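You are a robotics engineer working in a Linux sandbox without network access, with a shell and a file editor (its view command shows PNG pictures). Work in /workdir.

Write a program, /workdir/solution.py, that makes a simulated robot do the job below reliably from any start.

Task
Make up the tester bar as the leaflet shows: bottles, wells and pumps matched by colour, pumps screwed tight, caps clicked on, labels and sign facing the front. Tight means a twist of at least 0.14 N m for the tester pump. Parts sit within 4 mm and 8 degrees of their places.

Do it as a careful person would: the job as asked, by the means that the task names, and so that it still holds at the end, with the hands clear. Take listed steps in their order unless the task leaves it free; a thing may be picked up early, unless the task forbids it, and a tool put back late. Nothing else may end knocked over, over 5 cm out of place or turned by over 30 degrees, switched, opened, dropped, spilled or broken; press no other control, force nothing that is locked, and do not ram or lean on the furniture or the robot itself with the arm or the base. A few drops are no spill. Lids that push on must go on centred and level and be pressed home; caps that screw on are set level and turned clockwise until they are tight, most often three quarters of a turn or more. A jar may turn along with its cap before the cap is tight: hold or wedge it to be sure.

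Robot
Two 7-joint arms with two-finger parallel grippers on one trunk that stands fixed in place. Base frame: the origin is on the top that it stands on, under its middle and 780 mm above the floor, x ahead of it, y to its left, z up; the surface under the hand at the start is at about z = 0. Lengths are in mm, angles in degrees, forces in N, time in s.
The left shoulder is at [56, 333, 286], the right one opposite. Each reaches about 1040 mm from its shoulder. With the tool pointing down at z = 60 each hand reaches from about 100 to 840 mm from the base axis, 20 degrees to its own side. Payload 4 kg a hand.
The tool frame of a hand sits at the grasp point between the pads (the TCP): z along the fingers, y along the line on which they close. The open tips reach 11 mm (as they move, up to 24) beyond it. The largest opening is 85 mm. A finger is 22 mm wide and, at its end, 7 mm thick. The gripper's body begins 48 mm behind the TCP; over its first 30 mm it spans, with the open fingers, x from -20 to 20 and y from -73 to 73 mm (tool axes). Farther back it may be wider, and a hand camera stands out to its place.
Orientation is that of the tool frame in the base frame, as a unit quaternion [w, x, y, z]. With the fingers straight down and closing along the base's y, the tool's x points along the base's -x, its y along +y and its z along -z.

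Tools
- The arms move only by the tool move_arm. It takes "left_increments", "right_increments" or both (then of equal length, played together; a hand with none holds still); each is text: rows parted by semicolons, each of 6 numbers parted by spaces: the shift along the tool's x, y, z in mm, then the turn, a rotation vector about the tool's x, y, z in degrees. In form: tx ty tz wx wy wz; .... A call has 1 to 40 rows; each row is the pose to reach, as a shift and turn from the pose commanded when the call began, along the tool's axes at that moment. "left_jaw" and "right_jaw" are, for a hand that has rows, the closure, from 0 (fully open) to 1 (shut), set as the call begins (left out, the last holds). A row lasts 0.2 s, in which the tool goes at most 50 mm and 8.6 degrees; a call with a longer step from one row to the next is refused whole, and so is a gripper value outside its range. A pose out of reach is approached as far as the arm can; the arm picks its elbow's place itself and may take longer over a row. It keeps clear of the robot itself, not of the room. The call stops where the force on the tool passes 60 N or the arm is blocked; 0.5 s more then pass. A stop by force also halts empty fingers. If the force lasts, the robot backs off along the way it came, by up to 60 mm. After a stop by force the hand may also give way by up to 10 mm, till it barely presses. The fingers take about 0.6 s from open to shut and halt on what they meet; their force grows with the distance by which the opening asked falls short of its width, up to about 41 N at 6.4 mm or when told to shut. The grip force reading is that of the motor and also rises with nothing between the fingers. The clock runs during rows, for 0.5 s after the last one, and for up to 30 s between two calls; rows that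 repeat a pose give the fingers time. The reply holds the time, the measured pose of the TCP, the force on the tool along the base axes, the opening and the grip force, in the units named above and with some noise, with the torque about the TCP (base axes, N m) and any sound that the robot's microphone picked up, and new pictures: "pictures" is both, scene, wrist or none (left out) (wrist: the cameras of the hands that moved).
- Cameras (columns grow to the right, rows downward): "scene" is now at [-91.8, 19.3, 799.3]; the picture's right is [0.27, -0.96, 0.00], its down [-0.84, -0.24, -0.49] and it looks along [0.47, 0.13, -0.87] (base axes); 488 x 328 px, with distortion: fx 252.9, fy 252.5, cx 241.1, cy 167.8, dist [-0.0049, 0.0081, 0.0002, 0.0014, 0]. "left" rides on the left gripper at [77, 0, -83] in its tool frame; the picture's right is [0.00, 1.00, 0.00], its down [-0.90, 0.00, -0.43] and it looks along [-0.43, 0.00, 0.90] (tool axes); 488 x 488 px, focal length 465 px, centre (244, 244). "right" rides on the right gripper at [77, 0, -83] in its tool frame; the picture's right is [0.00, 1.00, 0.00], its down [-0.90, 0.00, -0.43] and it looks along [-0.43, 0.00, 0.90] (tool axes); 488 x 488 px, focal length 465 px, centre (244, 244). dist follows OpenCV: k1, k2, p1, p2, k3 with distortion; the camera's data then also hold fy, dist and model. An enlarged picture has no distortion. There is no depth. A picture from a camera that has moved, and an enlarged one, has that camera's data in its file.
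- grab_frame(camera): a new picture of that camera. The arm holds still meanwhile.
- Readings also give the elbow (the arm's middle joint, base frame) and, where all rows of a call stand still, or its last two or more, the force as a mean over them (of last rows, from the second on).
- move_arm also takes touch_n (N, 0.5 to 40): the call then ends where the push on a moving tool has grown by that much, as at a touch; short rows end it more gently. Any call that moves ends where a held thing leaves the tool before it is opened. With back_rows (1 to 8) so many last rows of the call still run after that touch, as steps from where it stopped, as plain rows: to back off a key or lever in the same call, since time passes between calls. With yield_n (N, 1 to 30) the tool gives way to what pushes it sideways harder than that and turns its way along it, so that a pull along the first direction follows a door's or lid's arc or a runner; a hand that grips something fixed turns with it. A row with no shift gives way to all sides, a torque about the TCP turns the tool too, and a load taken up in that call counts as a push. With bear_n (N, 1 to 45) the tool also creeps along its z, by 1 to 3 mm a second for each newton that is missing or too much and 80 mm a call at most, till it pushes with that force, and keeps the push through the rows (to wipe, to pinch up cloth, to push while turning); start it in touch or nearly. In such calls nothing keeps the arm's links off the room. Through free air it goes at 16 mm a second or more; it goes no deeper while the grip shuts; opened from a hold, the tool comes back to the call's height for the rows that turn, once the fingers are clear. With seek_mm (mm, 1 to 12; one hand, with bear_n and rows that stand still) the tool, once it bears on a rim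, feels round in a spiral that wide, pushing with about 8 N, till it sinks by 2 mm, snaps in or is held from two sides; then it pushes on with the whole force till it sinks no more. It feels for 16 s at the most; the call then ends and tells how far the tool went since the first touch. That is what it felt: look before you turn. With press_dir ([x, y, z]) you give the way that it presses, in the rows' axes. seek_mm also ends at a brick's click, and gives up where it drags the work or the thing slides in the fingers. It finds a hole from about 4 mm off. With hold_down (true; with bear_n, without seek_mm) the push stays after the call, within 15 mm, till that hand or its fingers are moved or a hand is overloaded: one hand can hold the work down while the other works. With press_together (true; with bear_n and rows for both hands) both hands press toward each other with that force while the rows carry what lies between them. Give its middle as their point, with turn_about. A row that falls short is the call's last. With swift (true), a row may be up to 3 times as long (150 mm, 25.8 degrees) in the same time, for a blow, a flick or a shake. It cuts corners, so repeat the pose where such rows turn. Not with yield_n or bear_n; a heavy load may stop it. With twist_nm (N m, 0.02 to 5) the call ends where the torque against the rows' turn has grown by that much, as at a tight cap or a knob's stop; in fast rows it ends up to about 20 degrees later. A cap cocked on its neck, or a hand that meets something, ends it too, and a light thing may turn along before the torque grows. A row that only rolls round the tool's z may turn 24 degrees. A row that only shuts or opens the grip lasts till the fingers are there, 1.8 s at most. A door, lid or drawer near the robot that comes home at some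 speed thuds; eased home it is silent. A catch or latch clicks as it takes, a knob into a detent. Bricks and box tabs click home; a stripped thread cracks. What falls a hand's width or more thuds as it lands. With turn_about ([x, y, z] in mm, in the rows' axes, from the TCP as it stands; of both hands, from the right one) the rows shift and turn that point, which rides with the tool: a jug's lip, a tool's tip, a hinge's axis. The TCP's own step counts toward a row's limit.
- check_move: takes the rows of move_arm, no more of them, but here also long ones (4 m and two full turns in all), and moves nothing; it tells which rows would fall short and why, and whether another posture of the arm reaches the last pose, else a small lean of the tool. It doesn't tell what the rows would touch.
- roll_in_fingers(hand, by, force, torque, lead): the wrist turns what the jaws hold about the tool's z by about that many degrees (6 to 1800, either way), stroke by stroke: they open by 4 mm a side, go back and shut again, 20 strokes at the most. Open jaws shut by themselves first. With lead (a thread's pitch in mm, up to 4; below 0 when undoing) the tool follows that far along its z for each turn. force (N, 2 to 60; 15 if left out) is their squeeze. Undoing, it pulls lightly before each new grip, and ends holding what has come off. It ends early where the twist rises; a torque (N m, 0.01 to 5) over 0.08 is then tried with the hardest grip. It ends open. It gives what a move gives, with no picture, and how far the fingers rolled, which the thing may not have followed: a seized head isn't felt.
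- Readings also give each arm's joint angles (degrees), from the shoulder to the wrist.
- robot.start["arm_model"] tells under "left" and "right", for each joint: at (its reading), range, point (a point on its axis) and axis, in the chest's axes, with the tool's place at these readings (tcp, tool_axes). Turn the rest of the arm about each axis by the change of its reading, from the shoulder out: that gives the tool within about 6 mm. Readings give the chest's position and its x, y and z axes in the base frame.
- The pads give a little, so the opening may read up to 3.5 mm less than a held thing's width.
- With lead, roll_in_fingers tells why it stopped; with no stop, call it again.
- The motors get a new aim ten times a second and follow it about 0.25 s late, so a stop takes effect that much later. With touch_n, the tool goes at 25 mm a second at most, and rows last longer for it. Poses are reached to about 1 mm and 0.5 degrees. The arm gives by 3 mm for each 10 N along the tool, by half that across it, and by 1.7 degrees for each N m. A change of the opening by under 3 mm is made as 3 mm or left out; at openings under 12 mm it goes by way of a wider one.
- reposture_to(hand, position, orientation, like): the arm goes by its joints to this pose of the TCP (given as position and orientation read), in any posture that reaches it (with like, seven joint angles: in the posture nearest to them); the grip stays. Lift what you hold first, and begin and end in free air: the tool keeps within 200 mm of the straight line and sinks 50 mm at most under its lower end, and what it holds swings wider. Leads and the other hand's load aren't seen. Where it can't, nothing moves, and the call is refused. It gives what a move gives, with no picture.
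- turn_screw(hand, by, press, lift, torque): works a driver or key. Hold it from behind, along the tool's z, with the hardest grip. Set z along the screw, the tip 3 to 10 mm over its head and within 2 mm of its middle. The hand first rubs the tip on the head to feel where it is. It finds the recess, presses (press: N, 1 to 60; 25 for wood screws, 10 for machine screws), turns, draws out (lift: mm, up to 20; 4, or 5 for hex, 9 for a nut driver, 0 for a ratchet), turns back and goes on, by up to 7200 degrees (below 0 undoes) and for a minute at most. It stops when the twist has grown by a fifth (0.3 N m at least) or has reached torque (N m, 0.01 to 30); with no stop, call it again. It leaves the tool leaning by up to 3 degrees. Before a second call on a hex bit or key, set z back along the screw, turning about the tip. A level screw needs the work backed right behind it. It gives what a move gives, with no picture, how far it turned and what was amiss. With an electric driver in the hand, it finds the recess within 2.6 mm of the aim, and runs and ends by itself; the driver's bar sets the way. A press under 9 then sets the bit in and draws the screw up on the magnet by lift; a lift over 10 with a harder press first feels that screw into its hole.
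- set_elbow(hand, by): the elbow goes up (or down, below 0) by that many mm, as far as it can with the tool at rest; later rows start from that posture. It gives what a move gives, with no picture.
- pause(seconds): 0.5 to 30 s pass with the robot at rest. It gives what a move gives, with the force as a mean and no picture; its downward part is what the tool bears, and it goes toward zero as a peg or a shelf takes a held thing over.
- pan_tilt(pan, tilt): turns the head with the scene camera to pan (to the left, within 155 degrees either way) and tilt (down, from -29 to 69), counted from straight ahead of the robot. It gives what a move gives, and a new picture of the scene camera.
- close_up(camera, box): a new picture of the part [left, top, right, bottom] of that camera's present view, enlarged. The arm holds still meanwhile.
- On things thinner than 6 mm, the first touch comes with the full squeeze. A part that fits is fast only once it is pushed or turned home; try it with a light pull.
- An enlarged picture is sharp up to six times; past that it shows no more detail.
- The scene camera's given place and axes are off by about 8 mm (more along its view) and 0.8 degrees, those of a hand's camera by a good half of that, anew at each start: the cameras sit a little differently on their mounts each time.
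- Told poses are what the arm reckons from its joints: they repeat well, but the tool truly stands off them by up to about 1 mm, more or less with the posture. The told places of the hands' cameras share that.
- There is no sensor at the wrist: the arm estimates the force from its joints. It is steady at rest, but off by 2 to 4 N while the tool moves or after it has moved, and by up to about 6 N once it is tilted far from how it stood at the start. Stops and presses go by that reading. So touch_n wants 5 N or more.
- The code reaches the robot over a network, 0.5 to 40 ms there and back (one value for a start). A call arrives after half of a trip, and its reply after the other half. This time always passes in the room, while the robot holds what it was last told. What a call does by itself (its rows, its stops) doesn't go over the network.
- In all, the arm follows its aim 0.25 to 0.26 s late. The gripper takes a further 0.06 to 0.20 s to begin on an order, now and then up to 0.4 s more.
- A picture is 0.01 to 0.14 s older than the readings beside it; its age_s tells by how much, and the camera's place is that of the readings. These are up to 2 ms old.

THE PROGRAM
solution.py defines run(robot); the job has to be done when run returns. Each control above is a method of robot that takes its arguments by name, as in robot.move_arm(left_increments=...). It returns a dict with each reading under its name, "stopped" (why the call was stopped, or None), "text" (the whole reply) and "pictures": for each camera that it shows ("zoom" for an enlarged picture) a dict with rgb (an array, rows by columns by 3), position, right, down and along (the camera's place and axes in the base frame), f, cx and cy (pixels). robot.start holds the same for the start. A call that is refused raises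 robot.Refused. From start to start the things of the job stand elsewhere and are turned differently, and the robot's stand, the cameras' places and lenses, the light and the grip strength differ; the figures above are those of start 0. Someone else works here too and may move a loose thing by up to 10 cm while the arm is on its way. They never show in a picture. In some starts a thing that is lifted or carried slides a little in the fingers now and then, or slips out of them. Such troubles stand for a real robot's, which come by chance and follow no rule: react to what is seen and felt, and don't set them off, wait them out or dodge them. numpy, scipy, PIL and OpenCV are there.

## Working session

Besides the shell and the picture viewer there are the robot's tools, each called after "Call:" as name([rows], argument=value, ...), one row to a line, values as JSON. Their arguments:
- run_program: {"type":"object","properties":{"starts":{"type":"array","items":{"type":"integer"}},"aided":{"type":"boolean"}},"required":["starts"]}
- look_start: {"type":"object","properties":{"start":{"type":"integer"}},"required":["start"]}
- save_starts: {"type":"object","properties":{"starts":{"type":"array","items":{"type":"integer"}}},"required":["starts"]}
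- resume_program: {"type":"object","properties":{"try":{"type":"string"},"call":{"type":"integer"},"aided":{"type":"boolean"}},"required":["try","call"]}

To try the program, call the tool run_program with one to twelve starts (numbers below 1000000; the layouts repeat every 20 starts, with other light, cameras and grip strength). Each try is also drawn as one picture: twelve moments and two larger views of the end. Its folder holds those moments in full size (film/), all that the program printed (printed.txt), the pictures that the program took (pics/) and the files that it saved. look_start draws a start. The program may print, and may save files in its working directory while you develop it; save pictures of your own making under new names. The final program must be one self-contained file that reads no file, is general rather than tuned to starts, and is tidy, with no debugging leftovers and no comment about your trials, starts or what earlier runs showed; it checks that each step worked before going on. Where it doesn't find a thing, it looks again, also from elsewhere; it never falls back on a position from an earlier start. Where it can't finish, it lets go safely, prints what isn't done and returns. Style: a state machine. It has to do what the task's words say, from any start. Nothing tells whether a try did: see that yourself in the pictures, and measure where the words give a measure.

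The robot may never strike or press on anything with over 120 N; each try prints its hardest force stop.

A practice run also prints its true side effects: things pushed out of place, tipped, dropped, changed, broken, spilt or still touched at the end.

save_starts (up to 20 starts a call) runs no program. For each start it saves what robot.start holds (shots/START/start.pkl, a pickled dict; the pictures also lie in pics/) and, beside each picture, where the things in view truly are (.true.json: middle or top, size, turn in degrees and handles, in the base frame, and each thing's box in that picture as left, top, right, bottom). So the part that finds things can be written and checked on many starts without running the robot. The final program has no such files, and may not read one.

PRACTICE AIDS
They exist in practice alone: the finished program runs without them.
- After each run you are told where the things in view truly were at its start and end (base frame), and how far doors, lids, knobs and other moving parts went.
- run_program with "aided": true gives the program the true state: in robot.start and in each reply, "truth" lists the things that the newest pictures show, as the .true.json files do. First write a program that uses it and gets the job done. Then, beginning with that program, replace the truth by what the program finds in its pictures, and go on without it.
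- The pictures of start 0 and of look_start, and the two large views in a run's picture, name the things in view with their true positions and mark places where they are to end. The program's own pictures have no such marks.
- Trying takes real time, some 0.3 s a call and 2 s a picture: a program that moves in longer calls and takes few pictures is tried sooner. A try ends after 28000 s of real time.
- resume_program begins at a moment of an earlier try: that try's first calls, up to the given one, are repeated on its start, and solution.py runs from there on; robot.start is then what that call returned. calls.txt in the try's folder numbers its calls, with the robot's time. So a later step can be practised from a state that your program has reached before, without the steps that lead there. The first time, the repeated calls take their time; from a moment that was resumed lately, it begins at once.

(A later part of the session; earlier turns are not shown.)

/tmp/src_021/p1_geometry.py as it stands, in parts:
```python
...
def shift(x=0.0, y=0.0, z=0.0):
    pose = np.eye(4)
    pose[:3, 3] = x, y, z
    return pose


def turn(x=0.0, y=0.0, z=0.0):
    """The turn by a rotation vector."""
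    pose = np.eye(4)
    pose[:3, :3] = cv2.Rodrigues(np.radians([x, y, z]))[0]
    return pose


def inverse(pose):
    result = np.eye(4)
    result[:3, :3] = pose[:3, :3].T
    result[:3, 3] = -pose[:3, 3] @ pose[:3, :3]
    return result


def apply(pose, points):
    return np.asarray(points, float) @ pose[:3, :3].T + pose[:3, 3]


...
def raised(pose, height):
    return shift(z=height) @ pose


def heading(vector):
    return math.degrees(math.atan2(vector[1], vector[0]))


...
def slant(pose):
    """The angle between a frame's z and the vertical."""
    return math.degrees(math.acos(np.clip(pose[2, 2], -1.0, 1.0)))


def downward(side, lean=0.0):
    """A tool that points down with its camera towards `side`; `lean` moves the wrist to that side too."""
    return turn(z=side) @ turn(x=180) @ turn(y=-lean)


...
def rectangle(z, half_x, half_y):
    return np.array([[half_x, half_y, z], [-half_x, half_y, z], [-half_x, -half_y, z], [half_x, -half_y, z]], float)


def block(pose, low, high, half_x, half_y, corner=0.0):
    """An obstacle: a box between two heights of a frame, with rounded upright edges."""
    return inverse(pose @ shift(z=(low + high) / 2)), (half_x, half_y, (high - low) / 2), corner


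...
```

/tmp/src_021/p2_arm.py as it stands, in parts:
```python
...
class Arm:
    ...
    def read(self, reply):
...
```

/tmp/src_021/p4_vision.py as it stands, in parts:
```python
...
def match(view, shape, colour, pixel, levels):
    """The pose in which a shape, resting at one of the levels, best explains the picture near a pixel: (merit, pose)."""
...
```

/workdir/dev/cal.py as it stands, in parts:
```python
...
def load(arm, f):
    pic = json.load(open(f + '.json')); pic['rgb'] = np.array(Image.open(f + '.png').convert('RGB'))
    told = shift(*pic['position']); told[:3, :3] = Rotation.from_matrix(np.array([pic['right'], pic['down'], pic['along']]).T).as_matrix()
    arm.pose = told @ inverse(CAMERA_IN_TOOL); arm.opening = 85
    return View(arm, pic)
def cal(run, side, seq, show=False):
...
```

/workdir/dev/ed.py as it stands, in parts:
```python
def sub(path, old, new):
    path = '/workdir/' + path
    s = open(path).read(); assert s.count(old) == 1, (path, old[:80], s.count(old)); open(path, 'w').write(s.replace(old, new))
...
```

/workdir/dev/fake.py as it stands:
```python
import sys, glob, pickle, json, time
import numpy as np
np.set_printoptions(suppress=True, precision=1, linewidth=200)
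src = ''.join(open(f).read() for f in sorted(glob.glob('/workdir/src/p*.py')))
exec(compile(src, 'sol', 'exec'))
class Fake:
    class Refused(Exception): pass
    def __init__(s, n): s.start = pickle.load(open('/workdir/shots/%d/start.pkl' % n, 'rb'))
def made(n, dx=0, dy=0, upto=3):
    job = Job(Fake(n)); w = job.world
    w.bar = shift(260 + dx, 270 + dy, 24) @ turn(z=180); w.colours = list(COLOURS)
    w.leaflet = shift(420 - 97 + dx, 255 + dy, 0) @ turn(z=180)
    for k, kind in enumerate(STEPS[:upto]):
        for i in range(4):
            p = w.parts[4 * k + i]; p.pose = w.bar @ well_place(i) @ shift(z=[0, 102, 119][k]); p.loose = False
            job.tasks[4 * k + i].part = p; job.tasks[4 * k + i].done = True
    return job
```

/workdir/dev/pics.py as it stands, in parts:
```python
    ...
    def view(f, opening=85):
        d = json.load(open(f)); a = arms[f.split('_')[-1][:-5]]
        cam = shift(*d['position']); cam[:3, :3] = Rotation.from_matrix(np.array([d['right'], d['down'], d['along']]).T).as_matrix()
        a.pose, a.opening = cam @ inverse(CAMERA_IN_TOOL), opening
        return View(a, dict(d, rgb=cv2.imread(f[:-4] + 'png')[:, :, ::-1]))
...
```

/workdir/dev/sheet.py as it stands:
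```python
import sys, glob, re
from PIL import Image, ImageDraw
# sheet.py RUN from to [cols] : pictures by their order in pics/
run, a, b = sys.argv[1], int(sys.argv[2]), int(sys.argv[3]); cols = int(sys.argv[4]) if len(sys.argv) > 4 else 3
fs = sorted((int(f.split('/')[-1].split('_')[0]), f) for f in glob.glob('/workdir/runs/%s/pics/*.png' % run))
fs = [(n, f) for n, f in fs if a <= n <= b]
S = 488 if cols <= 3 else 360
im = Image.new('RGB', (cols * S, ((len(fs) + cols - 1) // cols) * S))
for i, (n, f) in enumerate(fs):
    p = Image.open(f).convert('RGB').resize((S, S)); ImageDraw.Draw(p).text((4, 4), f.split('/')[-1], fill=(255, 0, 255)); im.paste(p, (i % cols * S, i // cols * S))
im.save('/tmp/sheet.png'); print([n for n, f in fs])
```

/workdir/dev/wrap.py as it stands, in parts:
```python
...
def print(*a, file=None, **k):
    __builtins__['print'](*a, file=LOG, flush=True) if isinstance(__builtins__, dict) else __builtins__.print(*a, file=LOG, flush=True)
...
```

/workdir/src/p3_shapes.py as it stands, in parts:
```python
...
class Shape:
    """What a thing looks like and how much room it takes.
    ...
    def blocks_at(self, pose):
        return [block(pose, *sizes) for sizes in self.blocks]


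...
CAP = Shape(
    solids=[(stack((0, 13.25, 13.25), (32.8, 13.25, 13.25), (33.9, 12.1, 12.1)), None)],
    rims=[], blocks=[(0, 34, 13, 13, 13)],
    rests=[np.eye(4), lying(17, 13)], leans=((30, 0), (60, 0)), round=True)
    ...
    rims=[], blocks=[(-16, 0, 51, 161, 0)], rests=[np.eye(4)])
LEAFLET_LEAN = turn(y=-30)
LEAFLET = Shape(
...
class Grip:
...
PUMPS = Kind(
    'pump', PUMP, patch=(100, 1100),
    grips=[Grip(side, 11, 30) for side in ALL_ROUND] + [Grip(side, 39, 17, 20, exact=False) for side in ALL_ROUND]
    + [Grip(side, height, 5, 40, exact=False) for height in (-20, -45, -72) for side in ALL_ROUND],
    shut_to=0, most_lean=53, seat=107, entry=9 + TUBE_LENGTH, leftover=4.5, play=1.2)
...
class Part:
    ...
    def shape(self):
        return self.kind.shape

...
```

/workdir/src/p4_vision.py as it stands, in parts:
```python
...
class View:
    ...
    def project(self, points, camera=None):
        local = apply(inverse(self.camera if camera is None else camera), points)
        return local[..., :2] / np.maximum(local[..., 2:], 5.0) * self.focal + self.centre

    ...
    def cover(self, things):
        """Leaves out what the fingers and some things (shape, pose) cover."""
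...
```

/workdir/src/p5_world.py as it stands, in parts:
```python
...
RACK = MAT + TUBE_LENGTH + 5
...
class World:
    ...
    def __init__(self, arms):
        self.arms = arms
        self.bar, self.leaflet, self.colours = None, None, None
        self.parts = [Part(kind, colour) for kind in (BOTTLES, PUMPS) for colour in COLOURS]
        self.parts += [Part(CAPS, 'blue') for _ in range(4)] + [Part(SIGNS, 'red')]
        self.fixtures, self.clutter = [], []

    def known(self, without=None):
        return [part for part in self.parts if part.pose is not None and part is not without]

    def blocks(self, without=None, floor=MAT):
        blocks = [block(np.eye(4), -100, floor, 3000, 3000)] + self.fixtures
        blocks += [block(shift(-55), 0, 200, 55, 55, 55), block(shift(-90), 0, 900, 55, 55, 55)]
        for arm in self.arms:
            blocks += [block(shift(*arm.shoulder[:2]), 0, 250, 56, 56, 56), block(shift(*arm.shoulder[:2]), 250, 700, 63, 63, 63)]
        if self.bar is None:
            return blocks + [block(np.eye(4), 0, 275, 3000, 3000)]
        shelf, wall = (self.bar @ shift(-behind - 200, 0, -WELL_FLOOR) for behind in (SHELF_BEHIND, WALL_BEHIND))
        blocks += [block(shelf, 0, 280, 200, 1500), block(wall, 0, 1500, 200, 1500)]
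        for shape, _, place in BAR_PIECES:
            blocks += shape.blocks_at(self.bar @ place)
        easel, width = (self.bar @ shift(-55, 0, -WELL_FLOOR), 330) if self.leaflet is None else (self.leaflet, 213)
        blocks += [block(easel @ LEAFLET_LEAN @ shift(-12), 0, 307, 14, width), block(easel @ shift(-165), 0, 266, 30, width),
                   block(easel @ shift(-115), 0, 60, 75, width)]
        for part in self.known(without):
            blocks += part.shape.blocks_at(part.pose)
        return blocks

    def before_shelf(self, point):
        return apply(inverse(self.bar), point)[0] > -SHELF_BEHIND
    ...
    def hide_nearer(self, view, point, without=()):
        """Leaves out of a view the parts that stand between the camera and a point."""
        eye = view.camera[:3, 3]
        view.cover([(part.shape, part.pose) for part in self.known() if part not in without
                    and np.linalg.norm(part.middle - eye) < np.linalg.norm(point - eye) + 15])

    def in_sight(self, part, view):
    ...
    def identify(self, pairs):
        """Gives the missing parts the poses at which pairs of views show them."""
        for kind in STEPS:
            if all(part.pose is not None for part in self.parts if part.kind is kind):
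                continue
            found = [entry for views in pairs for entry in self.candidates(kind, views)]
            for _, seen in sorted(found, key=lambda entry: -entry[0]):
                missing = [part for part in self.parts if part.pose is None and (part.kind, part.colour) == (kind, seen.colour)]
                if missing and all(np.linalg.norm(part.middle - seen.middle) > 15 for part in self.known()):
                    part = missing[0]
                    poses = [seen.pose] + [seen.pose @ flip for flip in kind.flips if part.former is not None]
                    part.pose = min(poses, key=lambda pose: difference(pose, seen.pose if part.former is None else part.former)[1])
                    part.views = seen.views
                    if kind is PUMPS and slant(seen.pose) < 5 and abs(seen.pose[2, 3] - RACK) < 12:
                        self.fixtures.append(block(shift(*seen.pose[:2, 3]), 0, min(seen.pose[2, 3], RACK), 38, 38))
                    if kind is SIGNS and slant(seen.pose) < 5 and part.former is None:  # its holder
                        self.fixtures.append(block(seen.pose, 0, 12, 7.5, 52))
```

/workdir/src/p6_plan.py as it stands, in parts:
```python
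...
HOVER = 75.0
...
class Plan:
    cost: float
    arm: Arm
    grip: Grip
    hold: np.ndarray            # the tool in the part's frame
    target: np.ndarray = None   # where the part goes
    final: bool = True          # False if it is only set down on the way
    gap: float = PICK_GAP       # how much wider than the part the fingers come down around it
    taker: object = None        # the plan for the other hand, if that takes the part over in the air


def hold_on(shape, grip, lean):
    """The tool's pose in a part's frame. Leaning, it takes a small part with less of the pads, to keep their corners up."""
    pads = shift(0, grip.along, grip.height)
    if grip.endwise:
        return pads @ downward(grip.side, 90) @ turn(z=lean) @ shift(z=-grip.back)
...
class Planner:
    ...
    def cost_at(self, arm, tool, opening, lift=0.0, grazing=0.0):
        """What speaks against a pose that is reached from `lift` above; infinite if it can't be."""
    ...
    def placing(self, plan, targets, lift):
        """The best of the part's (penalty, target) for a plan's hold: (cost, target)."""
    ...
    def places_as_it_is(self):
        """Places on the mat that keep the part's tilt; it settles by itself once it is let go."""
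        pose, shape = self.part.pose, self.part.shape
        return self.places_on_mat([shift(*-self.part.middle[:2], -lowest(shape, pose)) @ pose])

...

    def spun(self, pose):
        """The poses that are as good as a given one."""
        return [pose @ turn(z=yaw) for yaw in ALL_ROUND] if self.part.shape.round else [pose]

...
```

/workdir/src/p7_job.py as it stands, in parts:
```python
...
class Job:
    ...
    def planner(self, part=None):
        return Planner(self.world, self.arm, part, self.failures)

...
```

Call:
resume_program(try="028_start74", call=891, aided=true)

```text
start 74: the program ran to its end; ended at 1477 s after 28 calls; force stops 0; side effects: none; picture: runs/030_start74/film.png
truly, at the start (base frame, mm): tester bottle middle [363.0, 560.0, 66.0], turned -104.0 degrees; tester bottle middle [290.0, 475.0, 66.0], turned -70.0 degrees; tester bottle middle [365.0, 472.0, 66.0], turned -96.0 degrees; tester sign middle [195.0, 525.0, 29.0], turned -90.0 degrees; tester pump middle [390.0, -221.0, 79.0], turned -90.0 degrees; dust cap middle [167.0, -218.0, 25.0], turned 180.0 degrees; tester pump middle [320.0, -221.0, 79.0], turned -90.0 degrees; dust cap middle [167.0, -290.0, 25.0], turned 180.0 degrees; tester pump middle [390.0, -291.0, 79.0], turned -90.0 degrees; dust cap middle [231.0, -218.0, 25.0], turned 180.0 degrees; tester pump middle [320.0, -291.0, 79.0], turned -90.0 degrees; dust cap middle [221.0, -278.0, 21.0], turned -89.0 degrees; conditioner bottle middle [523.0, 362.0, 161.0], turned -90.0 degrees; conditioner bottle middle [527.0, 285.0, 161.0], turned -90.0 degrees; conditioner bottle middle [542.0, 447.0, 161.0], turned -87.0 degrees; conditioner bottle middle [605.0, 359.0, 161.0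], turned -92.0 degrees
truly, at the end (base frame, mm): tester bottle middle [210.0, 337.0, 82.0], turned -92.0 degrees; tester bottle middle [210.0, 259.0, 82.0], turned -93.0 degrees; tester bottle middle [210.0, 181.0, 82.0], turned -93.0 degrees; tester bottle middle [210.0, 103.0, 82.0], turned -92.0 degrees; tester sign middle [195.0, 525.0, 29.0], turned -90.0 degrees; dust cap middle [210.0, 181.0, 160.0], turned 62.0 degrees; tester pump middle [210.0, 181.0, 107.0], turned -111.0 degrees; tester pump middle [210.0, 103.0, 107.0], turned 156.0 degrees; dust cap middle [289.0, -240.0, 21.0], turned 15.0 degrees; rubber stamp middle [200.0, -370.0, 39.0], turned -90.0 degrees; block of goods-in forms middle [215.0, -510.0, 5.0], turned -90.0 degrees; price checker middle [562.0, -395.0, 104.0], turned -90.0 degrees; shampoo bottle middle [605.0, -231.0, 160.0], turned -88.0 degrees; kit board middle [295.0, 150.0, 49.0], turned -90.0 degrees; flip lid middle [605.0, -231.0, 270.0], turned to -0.0 degrees (shut 0.0, open 165.0); shampoo bottle middle [605.0, -157.0, 160.0], turned -92.0 degrees
truly, parts that move: price checker switch slides from 0 (shut) to 14 (open) mm: 0 at the start, 0 to 0 on the way, 0 at the end; flip lid turns from 0 (shut) to 165 (open) degrees: -0 at the start, -0 to -0 on the way, -0 at the end
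start [ 219.4 -276.8  114.9] 50.5 [ 0.8 -1.3  1.2] [([210.0, 181.0, 160.0], 0), ([219.0, -278.0, 21.0], 90)]
10 [ 219.6 -276.7  105.5] 50.5 [-1.4 -1.4  0.5] [([210.0, 181.0, 160.0], 0), ([219.0, -278.0, 21.0], 90)]
25 [ 219.2 -276.2   89.2] 50.5 [-0.2 -0.7  1.8] [([210.0, 181.0, 160.0], 0), ([289.0, -240.0, 21.0], 90)]
35 [ 219.4 -277.    80.4] 50.5 [-0.6  0.5  0.3] [([210.0, 181.0, 160.0], 0), ([289.0, -240.0, 21.0], 90)]
45 [ 219.3 -276.9   69.4] 50.5 [ 0.2 -2.   1.3] [([210.0, 181.0, 160.0], 0), ([289.0, -240.0, 21.0], 90)]
50 [ 219.4 -277.2   65.2] 50.5 [ 0.  -0.3  0.8] [([210.0, 181.0, 160.0], 0), ([289.0, -240.0, 21.0], 90)]
55 [ 219.5 -276.9   60.2] 50.5 [0.4 0.6 1.1] [([210.0, 181.0, 160.0], 0), ([289.0, -240.0, 21.0], 90)]
60 [ 219.3 -276.9   54.3] 50.5 [-0.8  0.   0.8] [([210.0, 181.0, 160.0], 0), ([289.0, -240.0, 21.0], 90)]
65 [ 219.3 -276.1   49.8] 50.5 [-0.1 -1.3 -0.3] [([210.0, 181.0, 160.0], 0), ([289.0, -240.0, 21.0], 90)]
69 [ 219.4 -277.1   46.7] 50.5 [ 2.3  0.6 -0.3] [([210.0, 181.0, 160.0], 0), ([289.0, -240.0, 21.0], 90)]
75 [ 219.4 -277.    39.2] 50.5 [-0.1 -0.4 -0.3] [([210.0, 181.0, 160.0], 0), ([289.0, -240.0, 21.0], 90)]
closed [ 219.4 -277.1   39.2] 22.3 [ 0.  -0.4 -0.4] [([210.0, 181.0, 160.0], 0), ([289.0, -240.0, 21.0], 90)]
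later [ 219.4 -277.1   39.2] 22.3 [ 0.  -0.4 -0.4] [([210.0, 181.0, 160.0], 0), ([289.0, -240.0, 21.0], 90)]
up [ 219.9 -276.   165.1] 60.5 [0.2 0.3 0.6] [([210.0, 181.0, 160.0], 0), ([289.0, -240.0, 21.0], 90)]
```

```bash
cd /workdir && cat runs/030_start74/printed.txt | cut -c1-200; python dev/sheet.py 030_start74 0 999 4
```

```text
start [ 219.4 -276.8  114.9] 50.5 [ 0.8 -1.3  1.2] [([210.0, 181.0, 160.0], 0), ([219.0, -278.0, 21.0], 90)]
10 [ 219.6 -276.7  105.5] 50.5 [-1.4 -1.4  0.5] [([210.0, 181.0, 160.0], 0), ([219.0, -278.0, 21.0], 90)]
25 [ 219.2 -276.2   89.2] 50.5 [-0.2 -0.7  1.8] [([210.0, 181.0, 160.0], 0), ([289.0, -240.0, 21.0], 90)]
35 [ 219.4 -277.    80.4] 50.5 [-0.6  0.5  0.3] [([210.0, 181.0, 160.0], 0), ([289.0, -240.0, 21.0], 90)]
45 [ 219.3 -276.9   69.4] 50.5 [ 0.2 -2.   1.3] [([210.0, 181.0, 160.0], 0), ([289.0, -240.0, 21.0], 90)]
50 [ 219.4 -277.2   65.2] 50.5 [ 0.  -0.3  0.8] [([210.0, 181.0, 160.0], 0), ([289.0, -240.0, 21.0], 90)]
55 [ 219.5 -276.9   60.2] 50.5 [0.4 0.6 1.1] [([210.0, 181.0, 160.0], 0), ([289.0, -240.0, 21.0], 90)]
60 [ 219.3 -276.9   54.3] 50.5 [-0.8  0.   0.8] [([210.0, 181.0, 160.0], 0), ([289.0, -240.0, 21.0], 90)]
65 [ 219.3 -276.1   49.8] 50.5 [-0.1 -1.3 -0.3] [([210.0, 181.0, 160.0], 0), ([289.0, -240.0, 21.0], 90)]
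69 [ 219.4 -277.1   46.7] 50.5 [ 2.3  0.6 -0.3] [([210.0, 181.0, 160.0], 0), ([289.0, -240.0, 21.0], 90)]
75 [ 219.4 -277.    39.2] 50.5 [-0.1 -0.4 -0.3] [([210.0, 181.0, 160.0], 0), ([289.0, -240.0, 21.0], 90)]
closed [ 219.4 -277.1   39.2] 22.3 [ 0.  -0.4 -0.4] [([210.0, 181.0, 160.0], 0), ([289.0, -240.0, 21.0], 90)]
later [ 219.4 -277.1   39.2] 22.3 [ 0.  -0.4 -0.4] [([210.0, 181.0, 160.0], 0), ([289.0, -240.0, 21.0], 90)]
up [ 219.9 -276.   165.1] 60.5 [0.2 0.3 0.6] [([210.0, 181.0, 160.0], 0), ([289.0, -240.0, 21.0], 90)]
[954, 955, 957, 959, 961, 963, 965, 967, 969, 971, 973, 975, 977, 979, 982]
```

```bash
cd /workdir && grep -hE -A4 "^TROUBLE.*(did not close|no longer|met something)" runs/*/log.txt | grep -E "TROUBLE|IDENT" | cut -c1-130 | head -0; for f in runs/*/log.txt; do grep -E "PICK|^TROUBLE.*(did not close|no longer|met something)|IDENT" $f | awk -v f=$(basename $(dirname $f)) '/PICK/{p=$0} /^TROUBLE/{t=$0; w=1; next} /IDENT/{if(w){sub(/.*PICK /,"",p); sub(/ slant.*/,"",p); sub(/.*pick /,"",t); x=$0; sub(/.*TRUE/,"",x); print f, p, "|", substr(t,1,28), "|", x; w=0}}'; done | cut -c1-170
```

```text
020_start0 left red sign at [226.6 547.7  10. ] | the fingers did not close we |  [([319.0, 617.0, 66.0], 0)]
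020_start2 left red sign at [265.8 438.2  52.9] | the red sign is no longer wh |  [([257.0, 443.0, 38.0], 7)]
020_start2 right red sign at [252.7 441.7  29. ] | the red sign is no longer wh |  [([257.0, 443.0, 38.0], 7)]
027_start32 left blue cap at [ 280.8 -166.6   26.4] | the blue cap is no longer wh |  [([281.0, -168.0, 25.0], 0)]
027_start35 left blue cap at [ 280.9 -167.7   26.2] | the blue cap is no longer wh |  [([281.0, -168.0, 25.0], 0)]
027_start36 left blue cap at [ 216.  -238.6   25. ] | the fingers did not close we |  [([231.0, -188.0, 25.0], 0)]
027_start36 left blue cap at [ 280.3 -165.6   26.1] | the blue cap is no longer wh |  [([281.0, -168.0, 25.0], 0)]
027_start36 left blue cap at [ 280.2 -240.6   26.1] | the blue cap is no longer wh |  [([281.0, -240.0, 25.0], 0)]
028_start56 left blue cap at [ 216.6 -168.3   25. ] | the fingers did not close we |  [([261.0, -138.0, 25.0], 0)]
028_start68 left blue cap at [ 244.6 -245.2   21.2] | the fingers did not close we |  [([314.0, -217.0, 21.0], 90)]
028_start74 left blue cap at [ 218.7 -277.2   21.2] | the fingers did not close we |  [([289.0, -240.0, 21.0], 90)]
```

```bash
cd /workdir && ls runs | tr '\n' ' '; echo; for f in runs/0{0,1,2}*/printed.txt runs/*/log.txt; do grep -lE "no longer|did not close" $f 2>/dev/null; done | tr '\n' ' '; ls shots/0; python - <<'EOF'
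import json
for t in json.load(open('/workdir/shots/0/pics/000_scene.true.json')) if __import__('os').path.exists('/workdir/shots/0/pics/000_scene.true.json') else json.load(open(__import__('glob').glob('/workdir/shots/0/**/*scene*.true.json', recursive=True)[0])):
    print(t if isinstance(t, str) else {k: t[k] for k in ('name', 'centre', 'size') if k in t})
EOF
```

```text
002_start1 003_start0 004_start2 005_start0 006_start0 007_start0 008_start0 009_start11 009_start13 009_start14 009_start3 009_start4 009_start5 009_start7 009_start8 010_start2 010_start8 011_start24 011_start31 011_start33 011_start34 011_start39 012_start0 013_start0 014_start1 014_start11 014_start3 014_start8 015_start0 016_start0 017_start0 018_start14 018_start2 018_start4 018_start5 018_start6 018_start8 019_start1 019_start14 019_start4 019_start8 020_start0 020_start2 020_start8 021_start0 021_start16 021_start8 022_start0 022_start2 022_start8 023_start21 023_start27 023_start28 023_start29 023_start30 023_start54 024_start30 025_start30 026_start30 027_start32 027_start35 027_start36 027_start37 027_start38 027_start48 028_start22 028_start23 028_start25 028_start26 028_start40 028_start56 028_start68 028_start74 029_start74 030_start74 
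runs/013_start0/printed.txt runs/013_start0/log.txt runs/014_start11/log.txt runs/019_start1/log.txt runs/020_start0/log.txt runs/020_start2/log.txt runs/027_start32/log.txt runs/027_start35/log.txt runs/027_start36/log.txt runs/028_start56/log.txt runs/028_start68/log.txt runs/028_start74/log.txt pics
start.pkl
time_s
things
```

View /workdir/runs/028_start68/film.png

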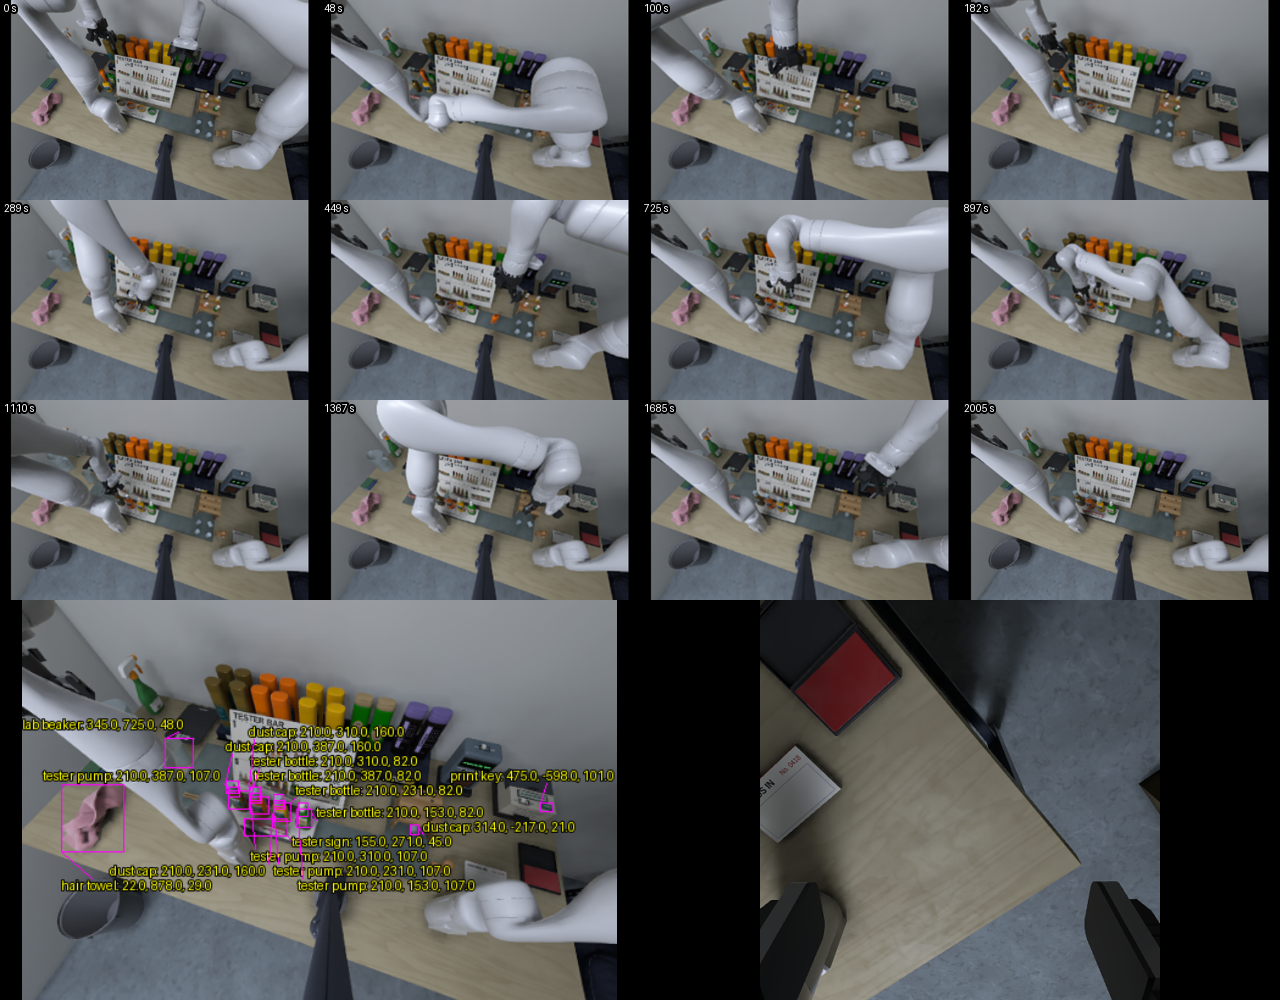

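```bash
cd /workdir && for r in 013_start0 014_start11 019_start1; do grep -E -B3 -A6 "^TROUBLE.*(no longer|did not close)" runs/$r/log.txt | grep -E "PICK|TROUBLE|IDENT" | cut -c1-150 | head -6; done; ls shots; python - <<'EOF'
import json, glob
seen = {}
for f in glob.glob('/workdir/shots/0/pics/*.true.json'):
    for t in json.load(open(f))['things']: seen[(t['name'], tuple(t.get('centre', t.get('top'))))] = t
for (n, c), t in sorted(seen.items()):
    if 'bottle' not in n and 'lid' not in n and 'cap' not in n and 'pump' not in n: print(n, c, t.get('size'), t.get('yaw', t.get('turn')))
EOF
```

```text
#938 t=1316 cpu=26 PICK left blue cap at [ 280.8 -168.3   25. ] slant 0 w26 cost 4 lean 0/0 side -20/0 final well 2
TROUBLE #943 pick the blue cap is no longer where it was
#966 t=1352 cpu=27 PICK left blue cap at [ 279.5 -107.3   25. ] slant 0 w26 cost 2 lean 0/0 side 160/180 final well 2
#970 t=1339 cpu=36 PICK left blue cap at [244.9 -11.7  21.2] slant 90 w26 cost 23 lean 37/53 side -0/80 final well 0
TROUBLE #975 pick the blue cap is no longer where it was
#1002 t=1384 cpu=38 PICK left blue cap at [285.8 -92.5  21.2] slant 90 w26 cost 20 lean 37/53 side -110/80 final well 0
#761 t=1188 cpu=38 PICK left blue cap at [280.6 -51.9  25. ] slant 0 w26.69 cost 2 lean 0/0 side 160/-0 final well 1
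TROUBLE #775 pick the fingers did not close well on the blue cap
#801 t=1248 cpu=39 PICK left blue cap at [ 279.3 -240.    25. ] slant 0 w26.69 cost 18 lean 8/8 side 20/0 final well 1
0
1
10
11
12
13
14
15
16
17
18
19
2
3
4
5
6
7
8
9
tester sign (245.0, 575.0, 29.0) [150.0, 4.0, 42.0] -90.0
```

```bash
cd /workdir && python dev/sheet.py 028_start68 975 1075 4; cp /tmp/sheet.png /tmp/s1.png
```

```text
[980, 985, 990, 994, 999, 1003, 1008, 1012, 1025, 1029, 1035, 1040, 1047, 1052, 1057, 1062, 1067, 1068, 1074]
```

View /tmp/s1.png

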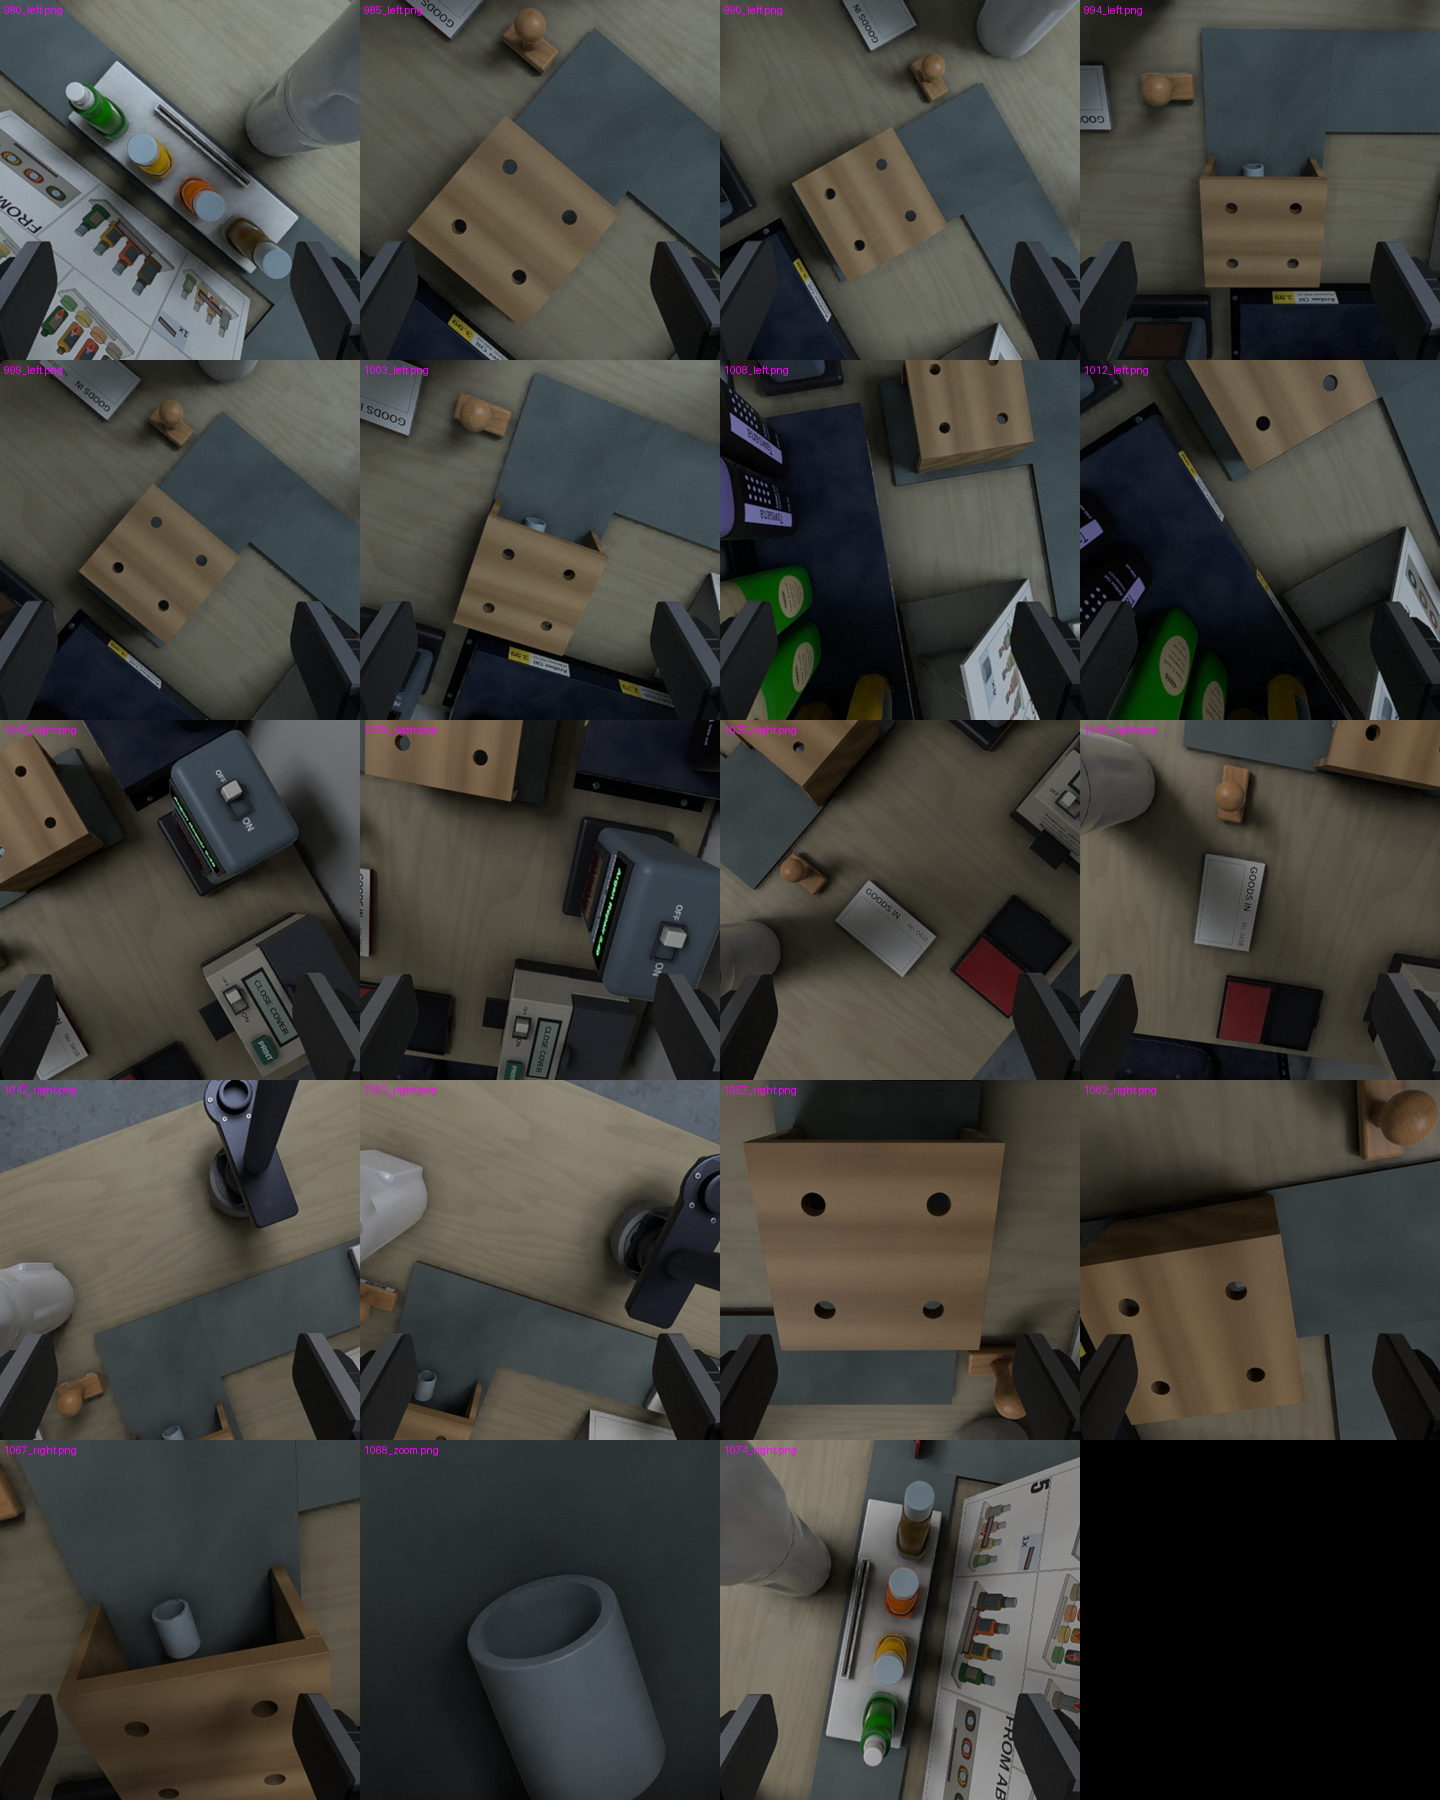

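```bash
cd /workdir && grep mount runs/028_start68/log.txt; cat > /tmp/r1.py <<'EOF'
__name__ = 'x'
exec(open('/workdir/dev/cal.py').read())
import re
job = Job(Fake(0))
for line in open('/workdir/runs/028_start68/log.txt'):
    m = re.match(r' *(left|right) mount \[([^\]]*)\]', line)
    if m: job.arms[m[1] == 'left'].mount = np.array(m[2].split(), float)
out = []
H, T, W, TOP = 70, 8, 6, 98
def box(x0, x1, y0, y1, z0, z1): return np.array(list(itertools.product((x0, x1), (y0, y1), (z0, z1))), float) + [355, -206, 0]
boxes = [box(-H, H, -H, H, TOP - T, TOP), box(-H, H, -H, -H + W, 8, TOP - T), box(-H, H, H - W, H, 8, TOP - T)]
for f in ('1067_right', '994_left'):
    v = load(job.arms[f.endswith('left')], '/workdir/runs/028_start68/pics/' + f)
    im = cv2.resize(np.clip(np.array(Image.open('/workdir/runs/028_start68/pics/' + f + '.png').convert('RGB')) * 1.6, 0, 255).astype(np.uint8), None, fx=2, fy=2, interpolation=cv2.INTER_CUBIC)
    for b in boxes:
        for p in v.project(b) * 2: cv2.circle(im, (int(p[0]), int(p[1])), 2, (255, 0, 255), -1)
    out.append(im[250:900])
Image.fromarray(np.hstack(out)).save('/tmp/s1.png')
EOF
python /tmp/r1.py
```

```text
  right mount [ 0.4 -3.2 -4.   0.5  0.6  0. ] bar [210.5 269.4  22.8] 180.0
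  left mount [ 0.7 -0.3 -4.  -0.   0.5  0.1] bar [210.7 270.4  23.7] 179.7
```

View /tmp/s1.png

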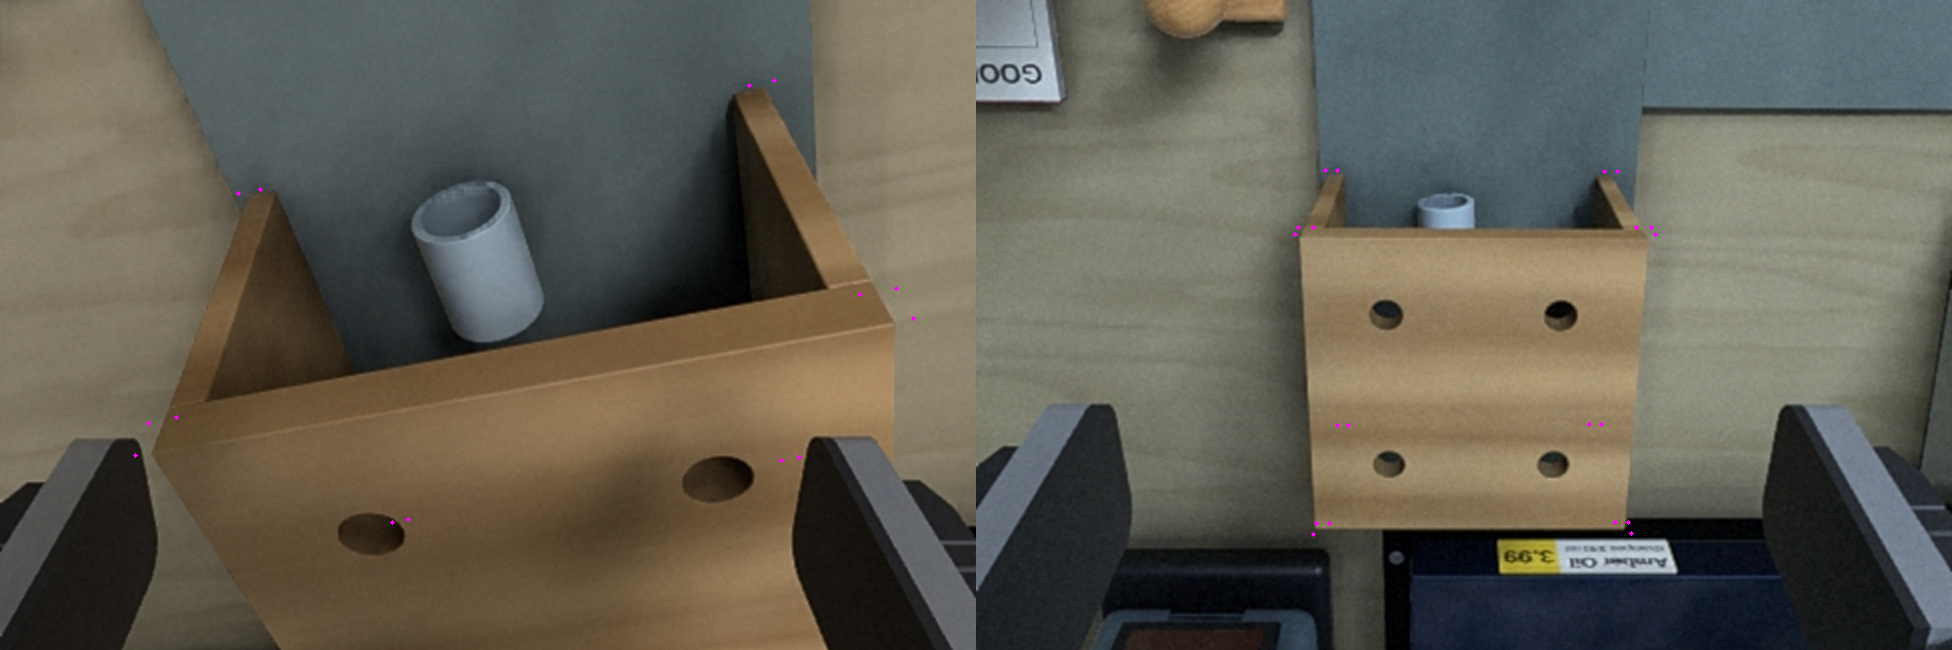

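```bash
cd /workdir && cp -r src /tmp/src_028 && cat > /tmp/e2.py <<'EOF'
import sys; sys.path.insert(0, '/workdir/dev')
from ed import *
sub('src/p3_shapes.py', "LEAFLET_LEAN = turn(y=-30)", """RACK_HALF = 67.0
RACK_PLATE = Shape(
    solids=[(np.vstack([rectangle(-10, RACK_HALF, RACK_HALF), rectangle(0, RACK_HALF, RACK_HALF)]), None)],
    rims=[], blocks=[(-10, 0, RACK_HALF + 1, RACK_HALF + 1, 0)], rests=[np.eye(4)])
LEAFLET_LEAN = turn(y=-30)""")
sub('src/p5_world.py', "        self.bar, self.leaflet, self.colours = None, None, None\n", "        self.bar = self.leaflet = self.rack = self.colours = None\n")
sub('src/p5_world.py', "        self.fixtures, self.clutter = [], []\n", "        self.holes, self.fixtures, self.clutter = [], [], []\n")
sub('src/p5_world.py', """        for part in self.known(without):
            blocks += part.shape.blocks_at(part.pose)
        return blocks

""", '''        if self.rack is None:
            blocks += [block(shift(*hole), 0, RACK, 38, 38) for hole in self.holes]
        else:
            blocks += RACK_PLATE.blocks_at(self.rack)
            blocks += [block(self.rack @ shift(y=side * (RACK_HALF - 4)), -RACK, 0, RACK_HALF + 1, 5) for side in (-1, 1)]
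        for part in self.known(without):
            blocks += part.shape.blocks_at(part.pose)
        return blocks

    def note_hole(self, place):
        """The rack is a plate on two side walls; four pumps hang in it in a square. Its x points to the front."""
        self.holes.append(place)
        if len(self.holes) == 4:
            middle, front = np.mean(self.holes, 0), heading(self.bar[:2, 0])
            turns = [(heading(hole - middle) - front) % 90 - 45 for hole in self.holes]
            self.rack = shift(*middle, RACK) @ turn(z=front + np.mean(turns))

    def by_rack(self, point, reach=0.0):
        """Whether a point lies under the rack's plate, or within some reach of that."""
        if self.rack is None:
            return False
        x, y, z = apply(inverse(self.rack), point)
        return z < -30 and max(abs(x), abs(y)) < RACK_HALF + reach

''')
sub('src/p5_world.py', """        view.cover([(part.shape, part.pose) for part in self.known() if part not in without
                    and np.linalg.norm(part.middle - eye) < np.linalg.norm(point - eye) + 15])
""", """        things = [(part.shape, part.pose) for part in self.known() if part not in without
                  and np.linalg.norm(part.middle - eye) < np.linalg.norm(point - eye) + 15]
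        view.cover(things + [(RACK_PLATE, self.rack)] * self.by_rack(point, 60))
""")
sub('src/p5_world.py', '"""Leaves out of a view the parts that stand between the camera and a point."""', '"""Leaves out of a view what stands between the camera and a point."""')
sub('src/p5_world.py', """                    if kind is PUMPS and slant(seen.pose) < 5 and abs(seen.pose[2, 3] - RACK) < 12:
                        self.fixtures.append(block(shift(*seen.pose[:2, 3]), 0, min(seen.pose[2, 3], RACK), 38, 38))
""", """                    if kind is PUMPS and slant(seen.pose) < 5 and abs(seen.pose[2, 3] - RACK) < 12 and part.former is None:
                        self.note_hole(seen.pose[:2, 3])
""")
sub('src/p6_plan.py', """    taker: object = None        # the plan for the other hand, if that takes the part over in the air
""", '''    taker: object = None        # the plan for the other hand, if that takes the part over in the air
    sidelong: bool = False      # the hand comes in along its fingers, and takes the part however it is turned

    def short_of(self, tool, distance):
        """A pose on the hand's way to the part."""
        return tool @ shift(z=-distance) if self.sidelong else raised(tool, distance)
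''')
sub('src/p6_plan.py', '''    def spun(self, pose):''', '''    def reaching_in(self):
        """A way to draw the part out from under the rack and into the open, or None."""
        part, plans = self.part, []
        corners = apply(part.pose, part.shape.solids[0][0])
        for arm, side, lean, (back, rise), gap in itertools.product(
                self.world.arms, range(0, 360, 10), (25, 35, 45, 52, 59), ((9, 6), (14, 4), (19, 3)), (12, 5)):
            tool = raised(shift(*part.middle), rise) @ downward(side, -lean) @ shift(z=-back)
            along = abs(part.pose[:3, 2] @ tool[:3, 1])
            grip = Grip(side, 0, round(np.ptp(corners @ tool[:3, 1])), 100 * along * math.sqrt(1 - along ** 2), exact=False)
            plan = Plan(grip.penalty + back - 3 * gap + 40, arm, grip, inverse(part.pose) @ tool, final=False, gap=gap, sidelong=True)
            way = [plan.short_of(tool, distance) for distance in np.linspace(0, HOVER, 6)]
            if self.cost_at(arm, tool, grip.width + gap) < math.inf:
                plan.cost += max(self.cost_at(arm, pose, grip.width + gap) for pose in way)
                plans.append(plan)
        places = [(0.0, place) for place in self.places_as_it_is()]
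        for plan in sorted(plans, key=lambda plan: plan.cost):
            cost, plan.target = self.placing(plan, places, HOVER)
            if plan.cost + cost < math.inf:
                return plan
        return None

    def spun(self, pose):''')
EOF
python /tmp/e2.py && cat > /tmp/r2.py <<'EOF'
exec(open('/workdir/dev/fake.py').read())
rng = np.random.default_rng(1)
for dx, dy in ((0, 0), (-50, 0), (-50, -50)):
    job = made(0, dx, dy, 2); w = job.world
    for x, y in itertools.product((370, 440), (-171, -241)): w.note_hole(np.array([x + dx, y + dy], float))
    part = w.parts[8]; print(dx, dy, w.rack[:3, 3], heading(w.rack[:2, 0]))
    for depth in (-15, 5, 25, 43):
        row = []
        for y in (-42, -20, 0, 20, 42):
            cell = ''
            for yaw in (None, 0, 45, 90, 135):
                part.pose = shift(338 + dx + depth, -206 + dy + y, 8) @ (np.eye(4) if yaw is None else turn(z=yaw) @ CAP.rests[1]); part.former = part.pose
                t = time.time(); p = job.planner(part).reaching_in(); t = time.time() - t
                cell += '.' if p is None else (p.arm.side[0] if p.grip.penalty < 20 else p.arm.side[0].upper())
            row.append(cell)
        print('  depth %3d' % depth, *row, '%.1fs' % t, flush=True)
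EOF
python /tmp/r2.py
```

```text
0 0 [ 405. -206.   98.] 180.0
  depth -15 lllll lllll llLlL llLlL llLlL 0.6s
  depth   5 ...L. llRlR llLlL ll.l. ..... 0.5s
  depth  25 ..... .lLlL .lLlL ..... ..... 0.5s
  depth  43 ..... ..... .l... ..... ..... 0.4s
-50 0 [ 355. -206.   98.] 180.0
  depth -15 lllll lllll llLlL llLlL llLlL 0.6s
  depth   5 ...L. llLlL llLlL ll.l. ..... 0.5s
  depth  25 ..... .lLlL .lLlL .l... ..... 0.5s
  depth  43 ..... ..... .l.l. ..... ..... 0.5s
-50 -50 [ 355. -256.   98.] 180.0
  depth -15 lLlLl lLlLl llLll llLll llLlL 0.5s
  depth   5 .LLL. lLLLL llLlL .l.l. ..... 0.5s
  depth  25 ..... .LLLL ..... ..... ..... 0.5s
  depth  43 ..... ..... ..... ..... ..... 0.5s
```

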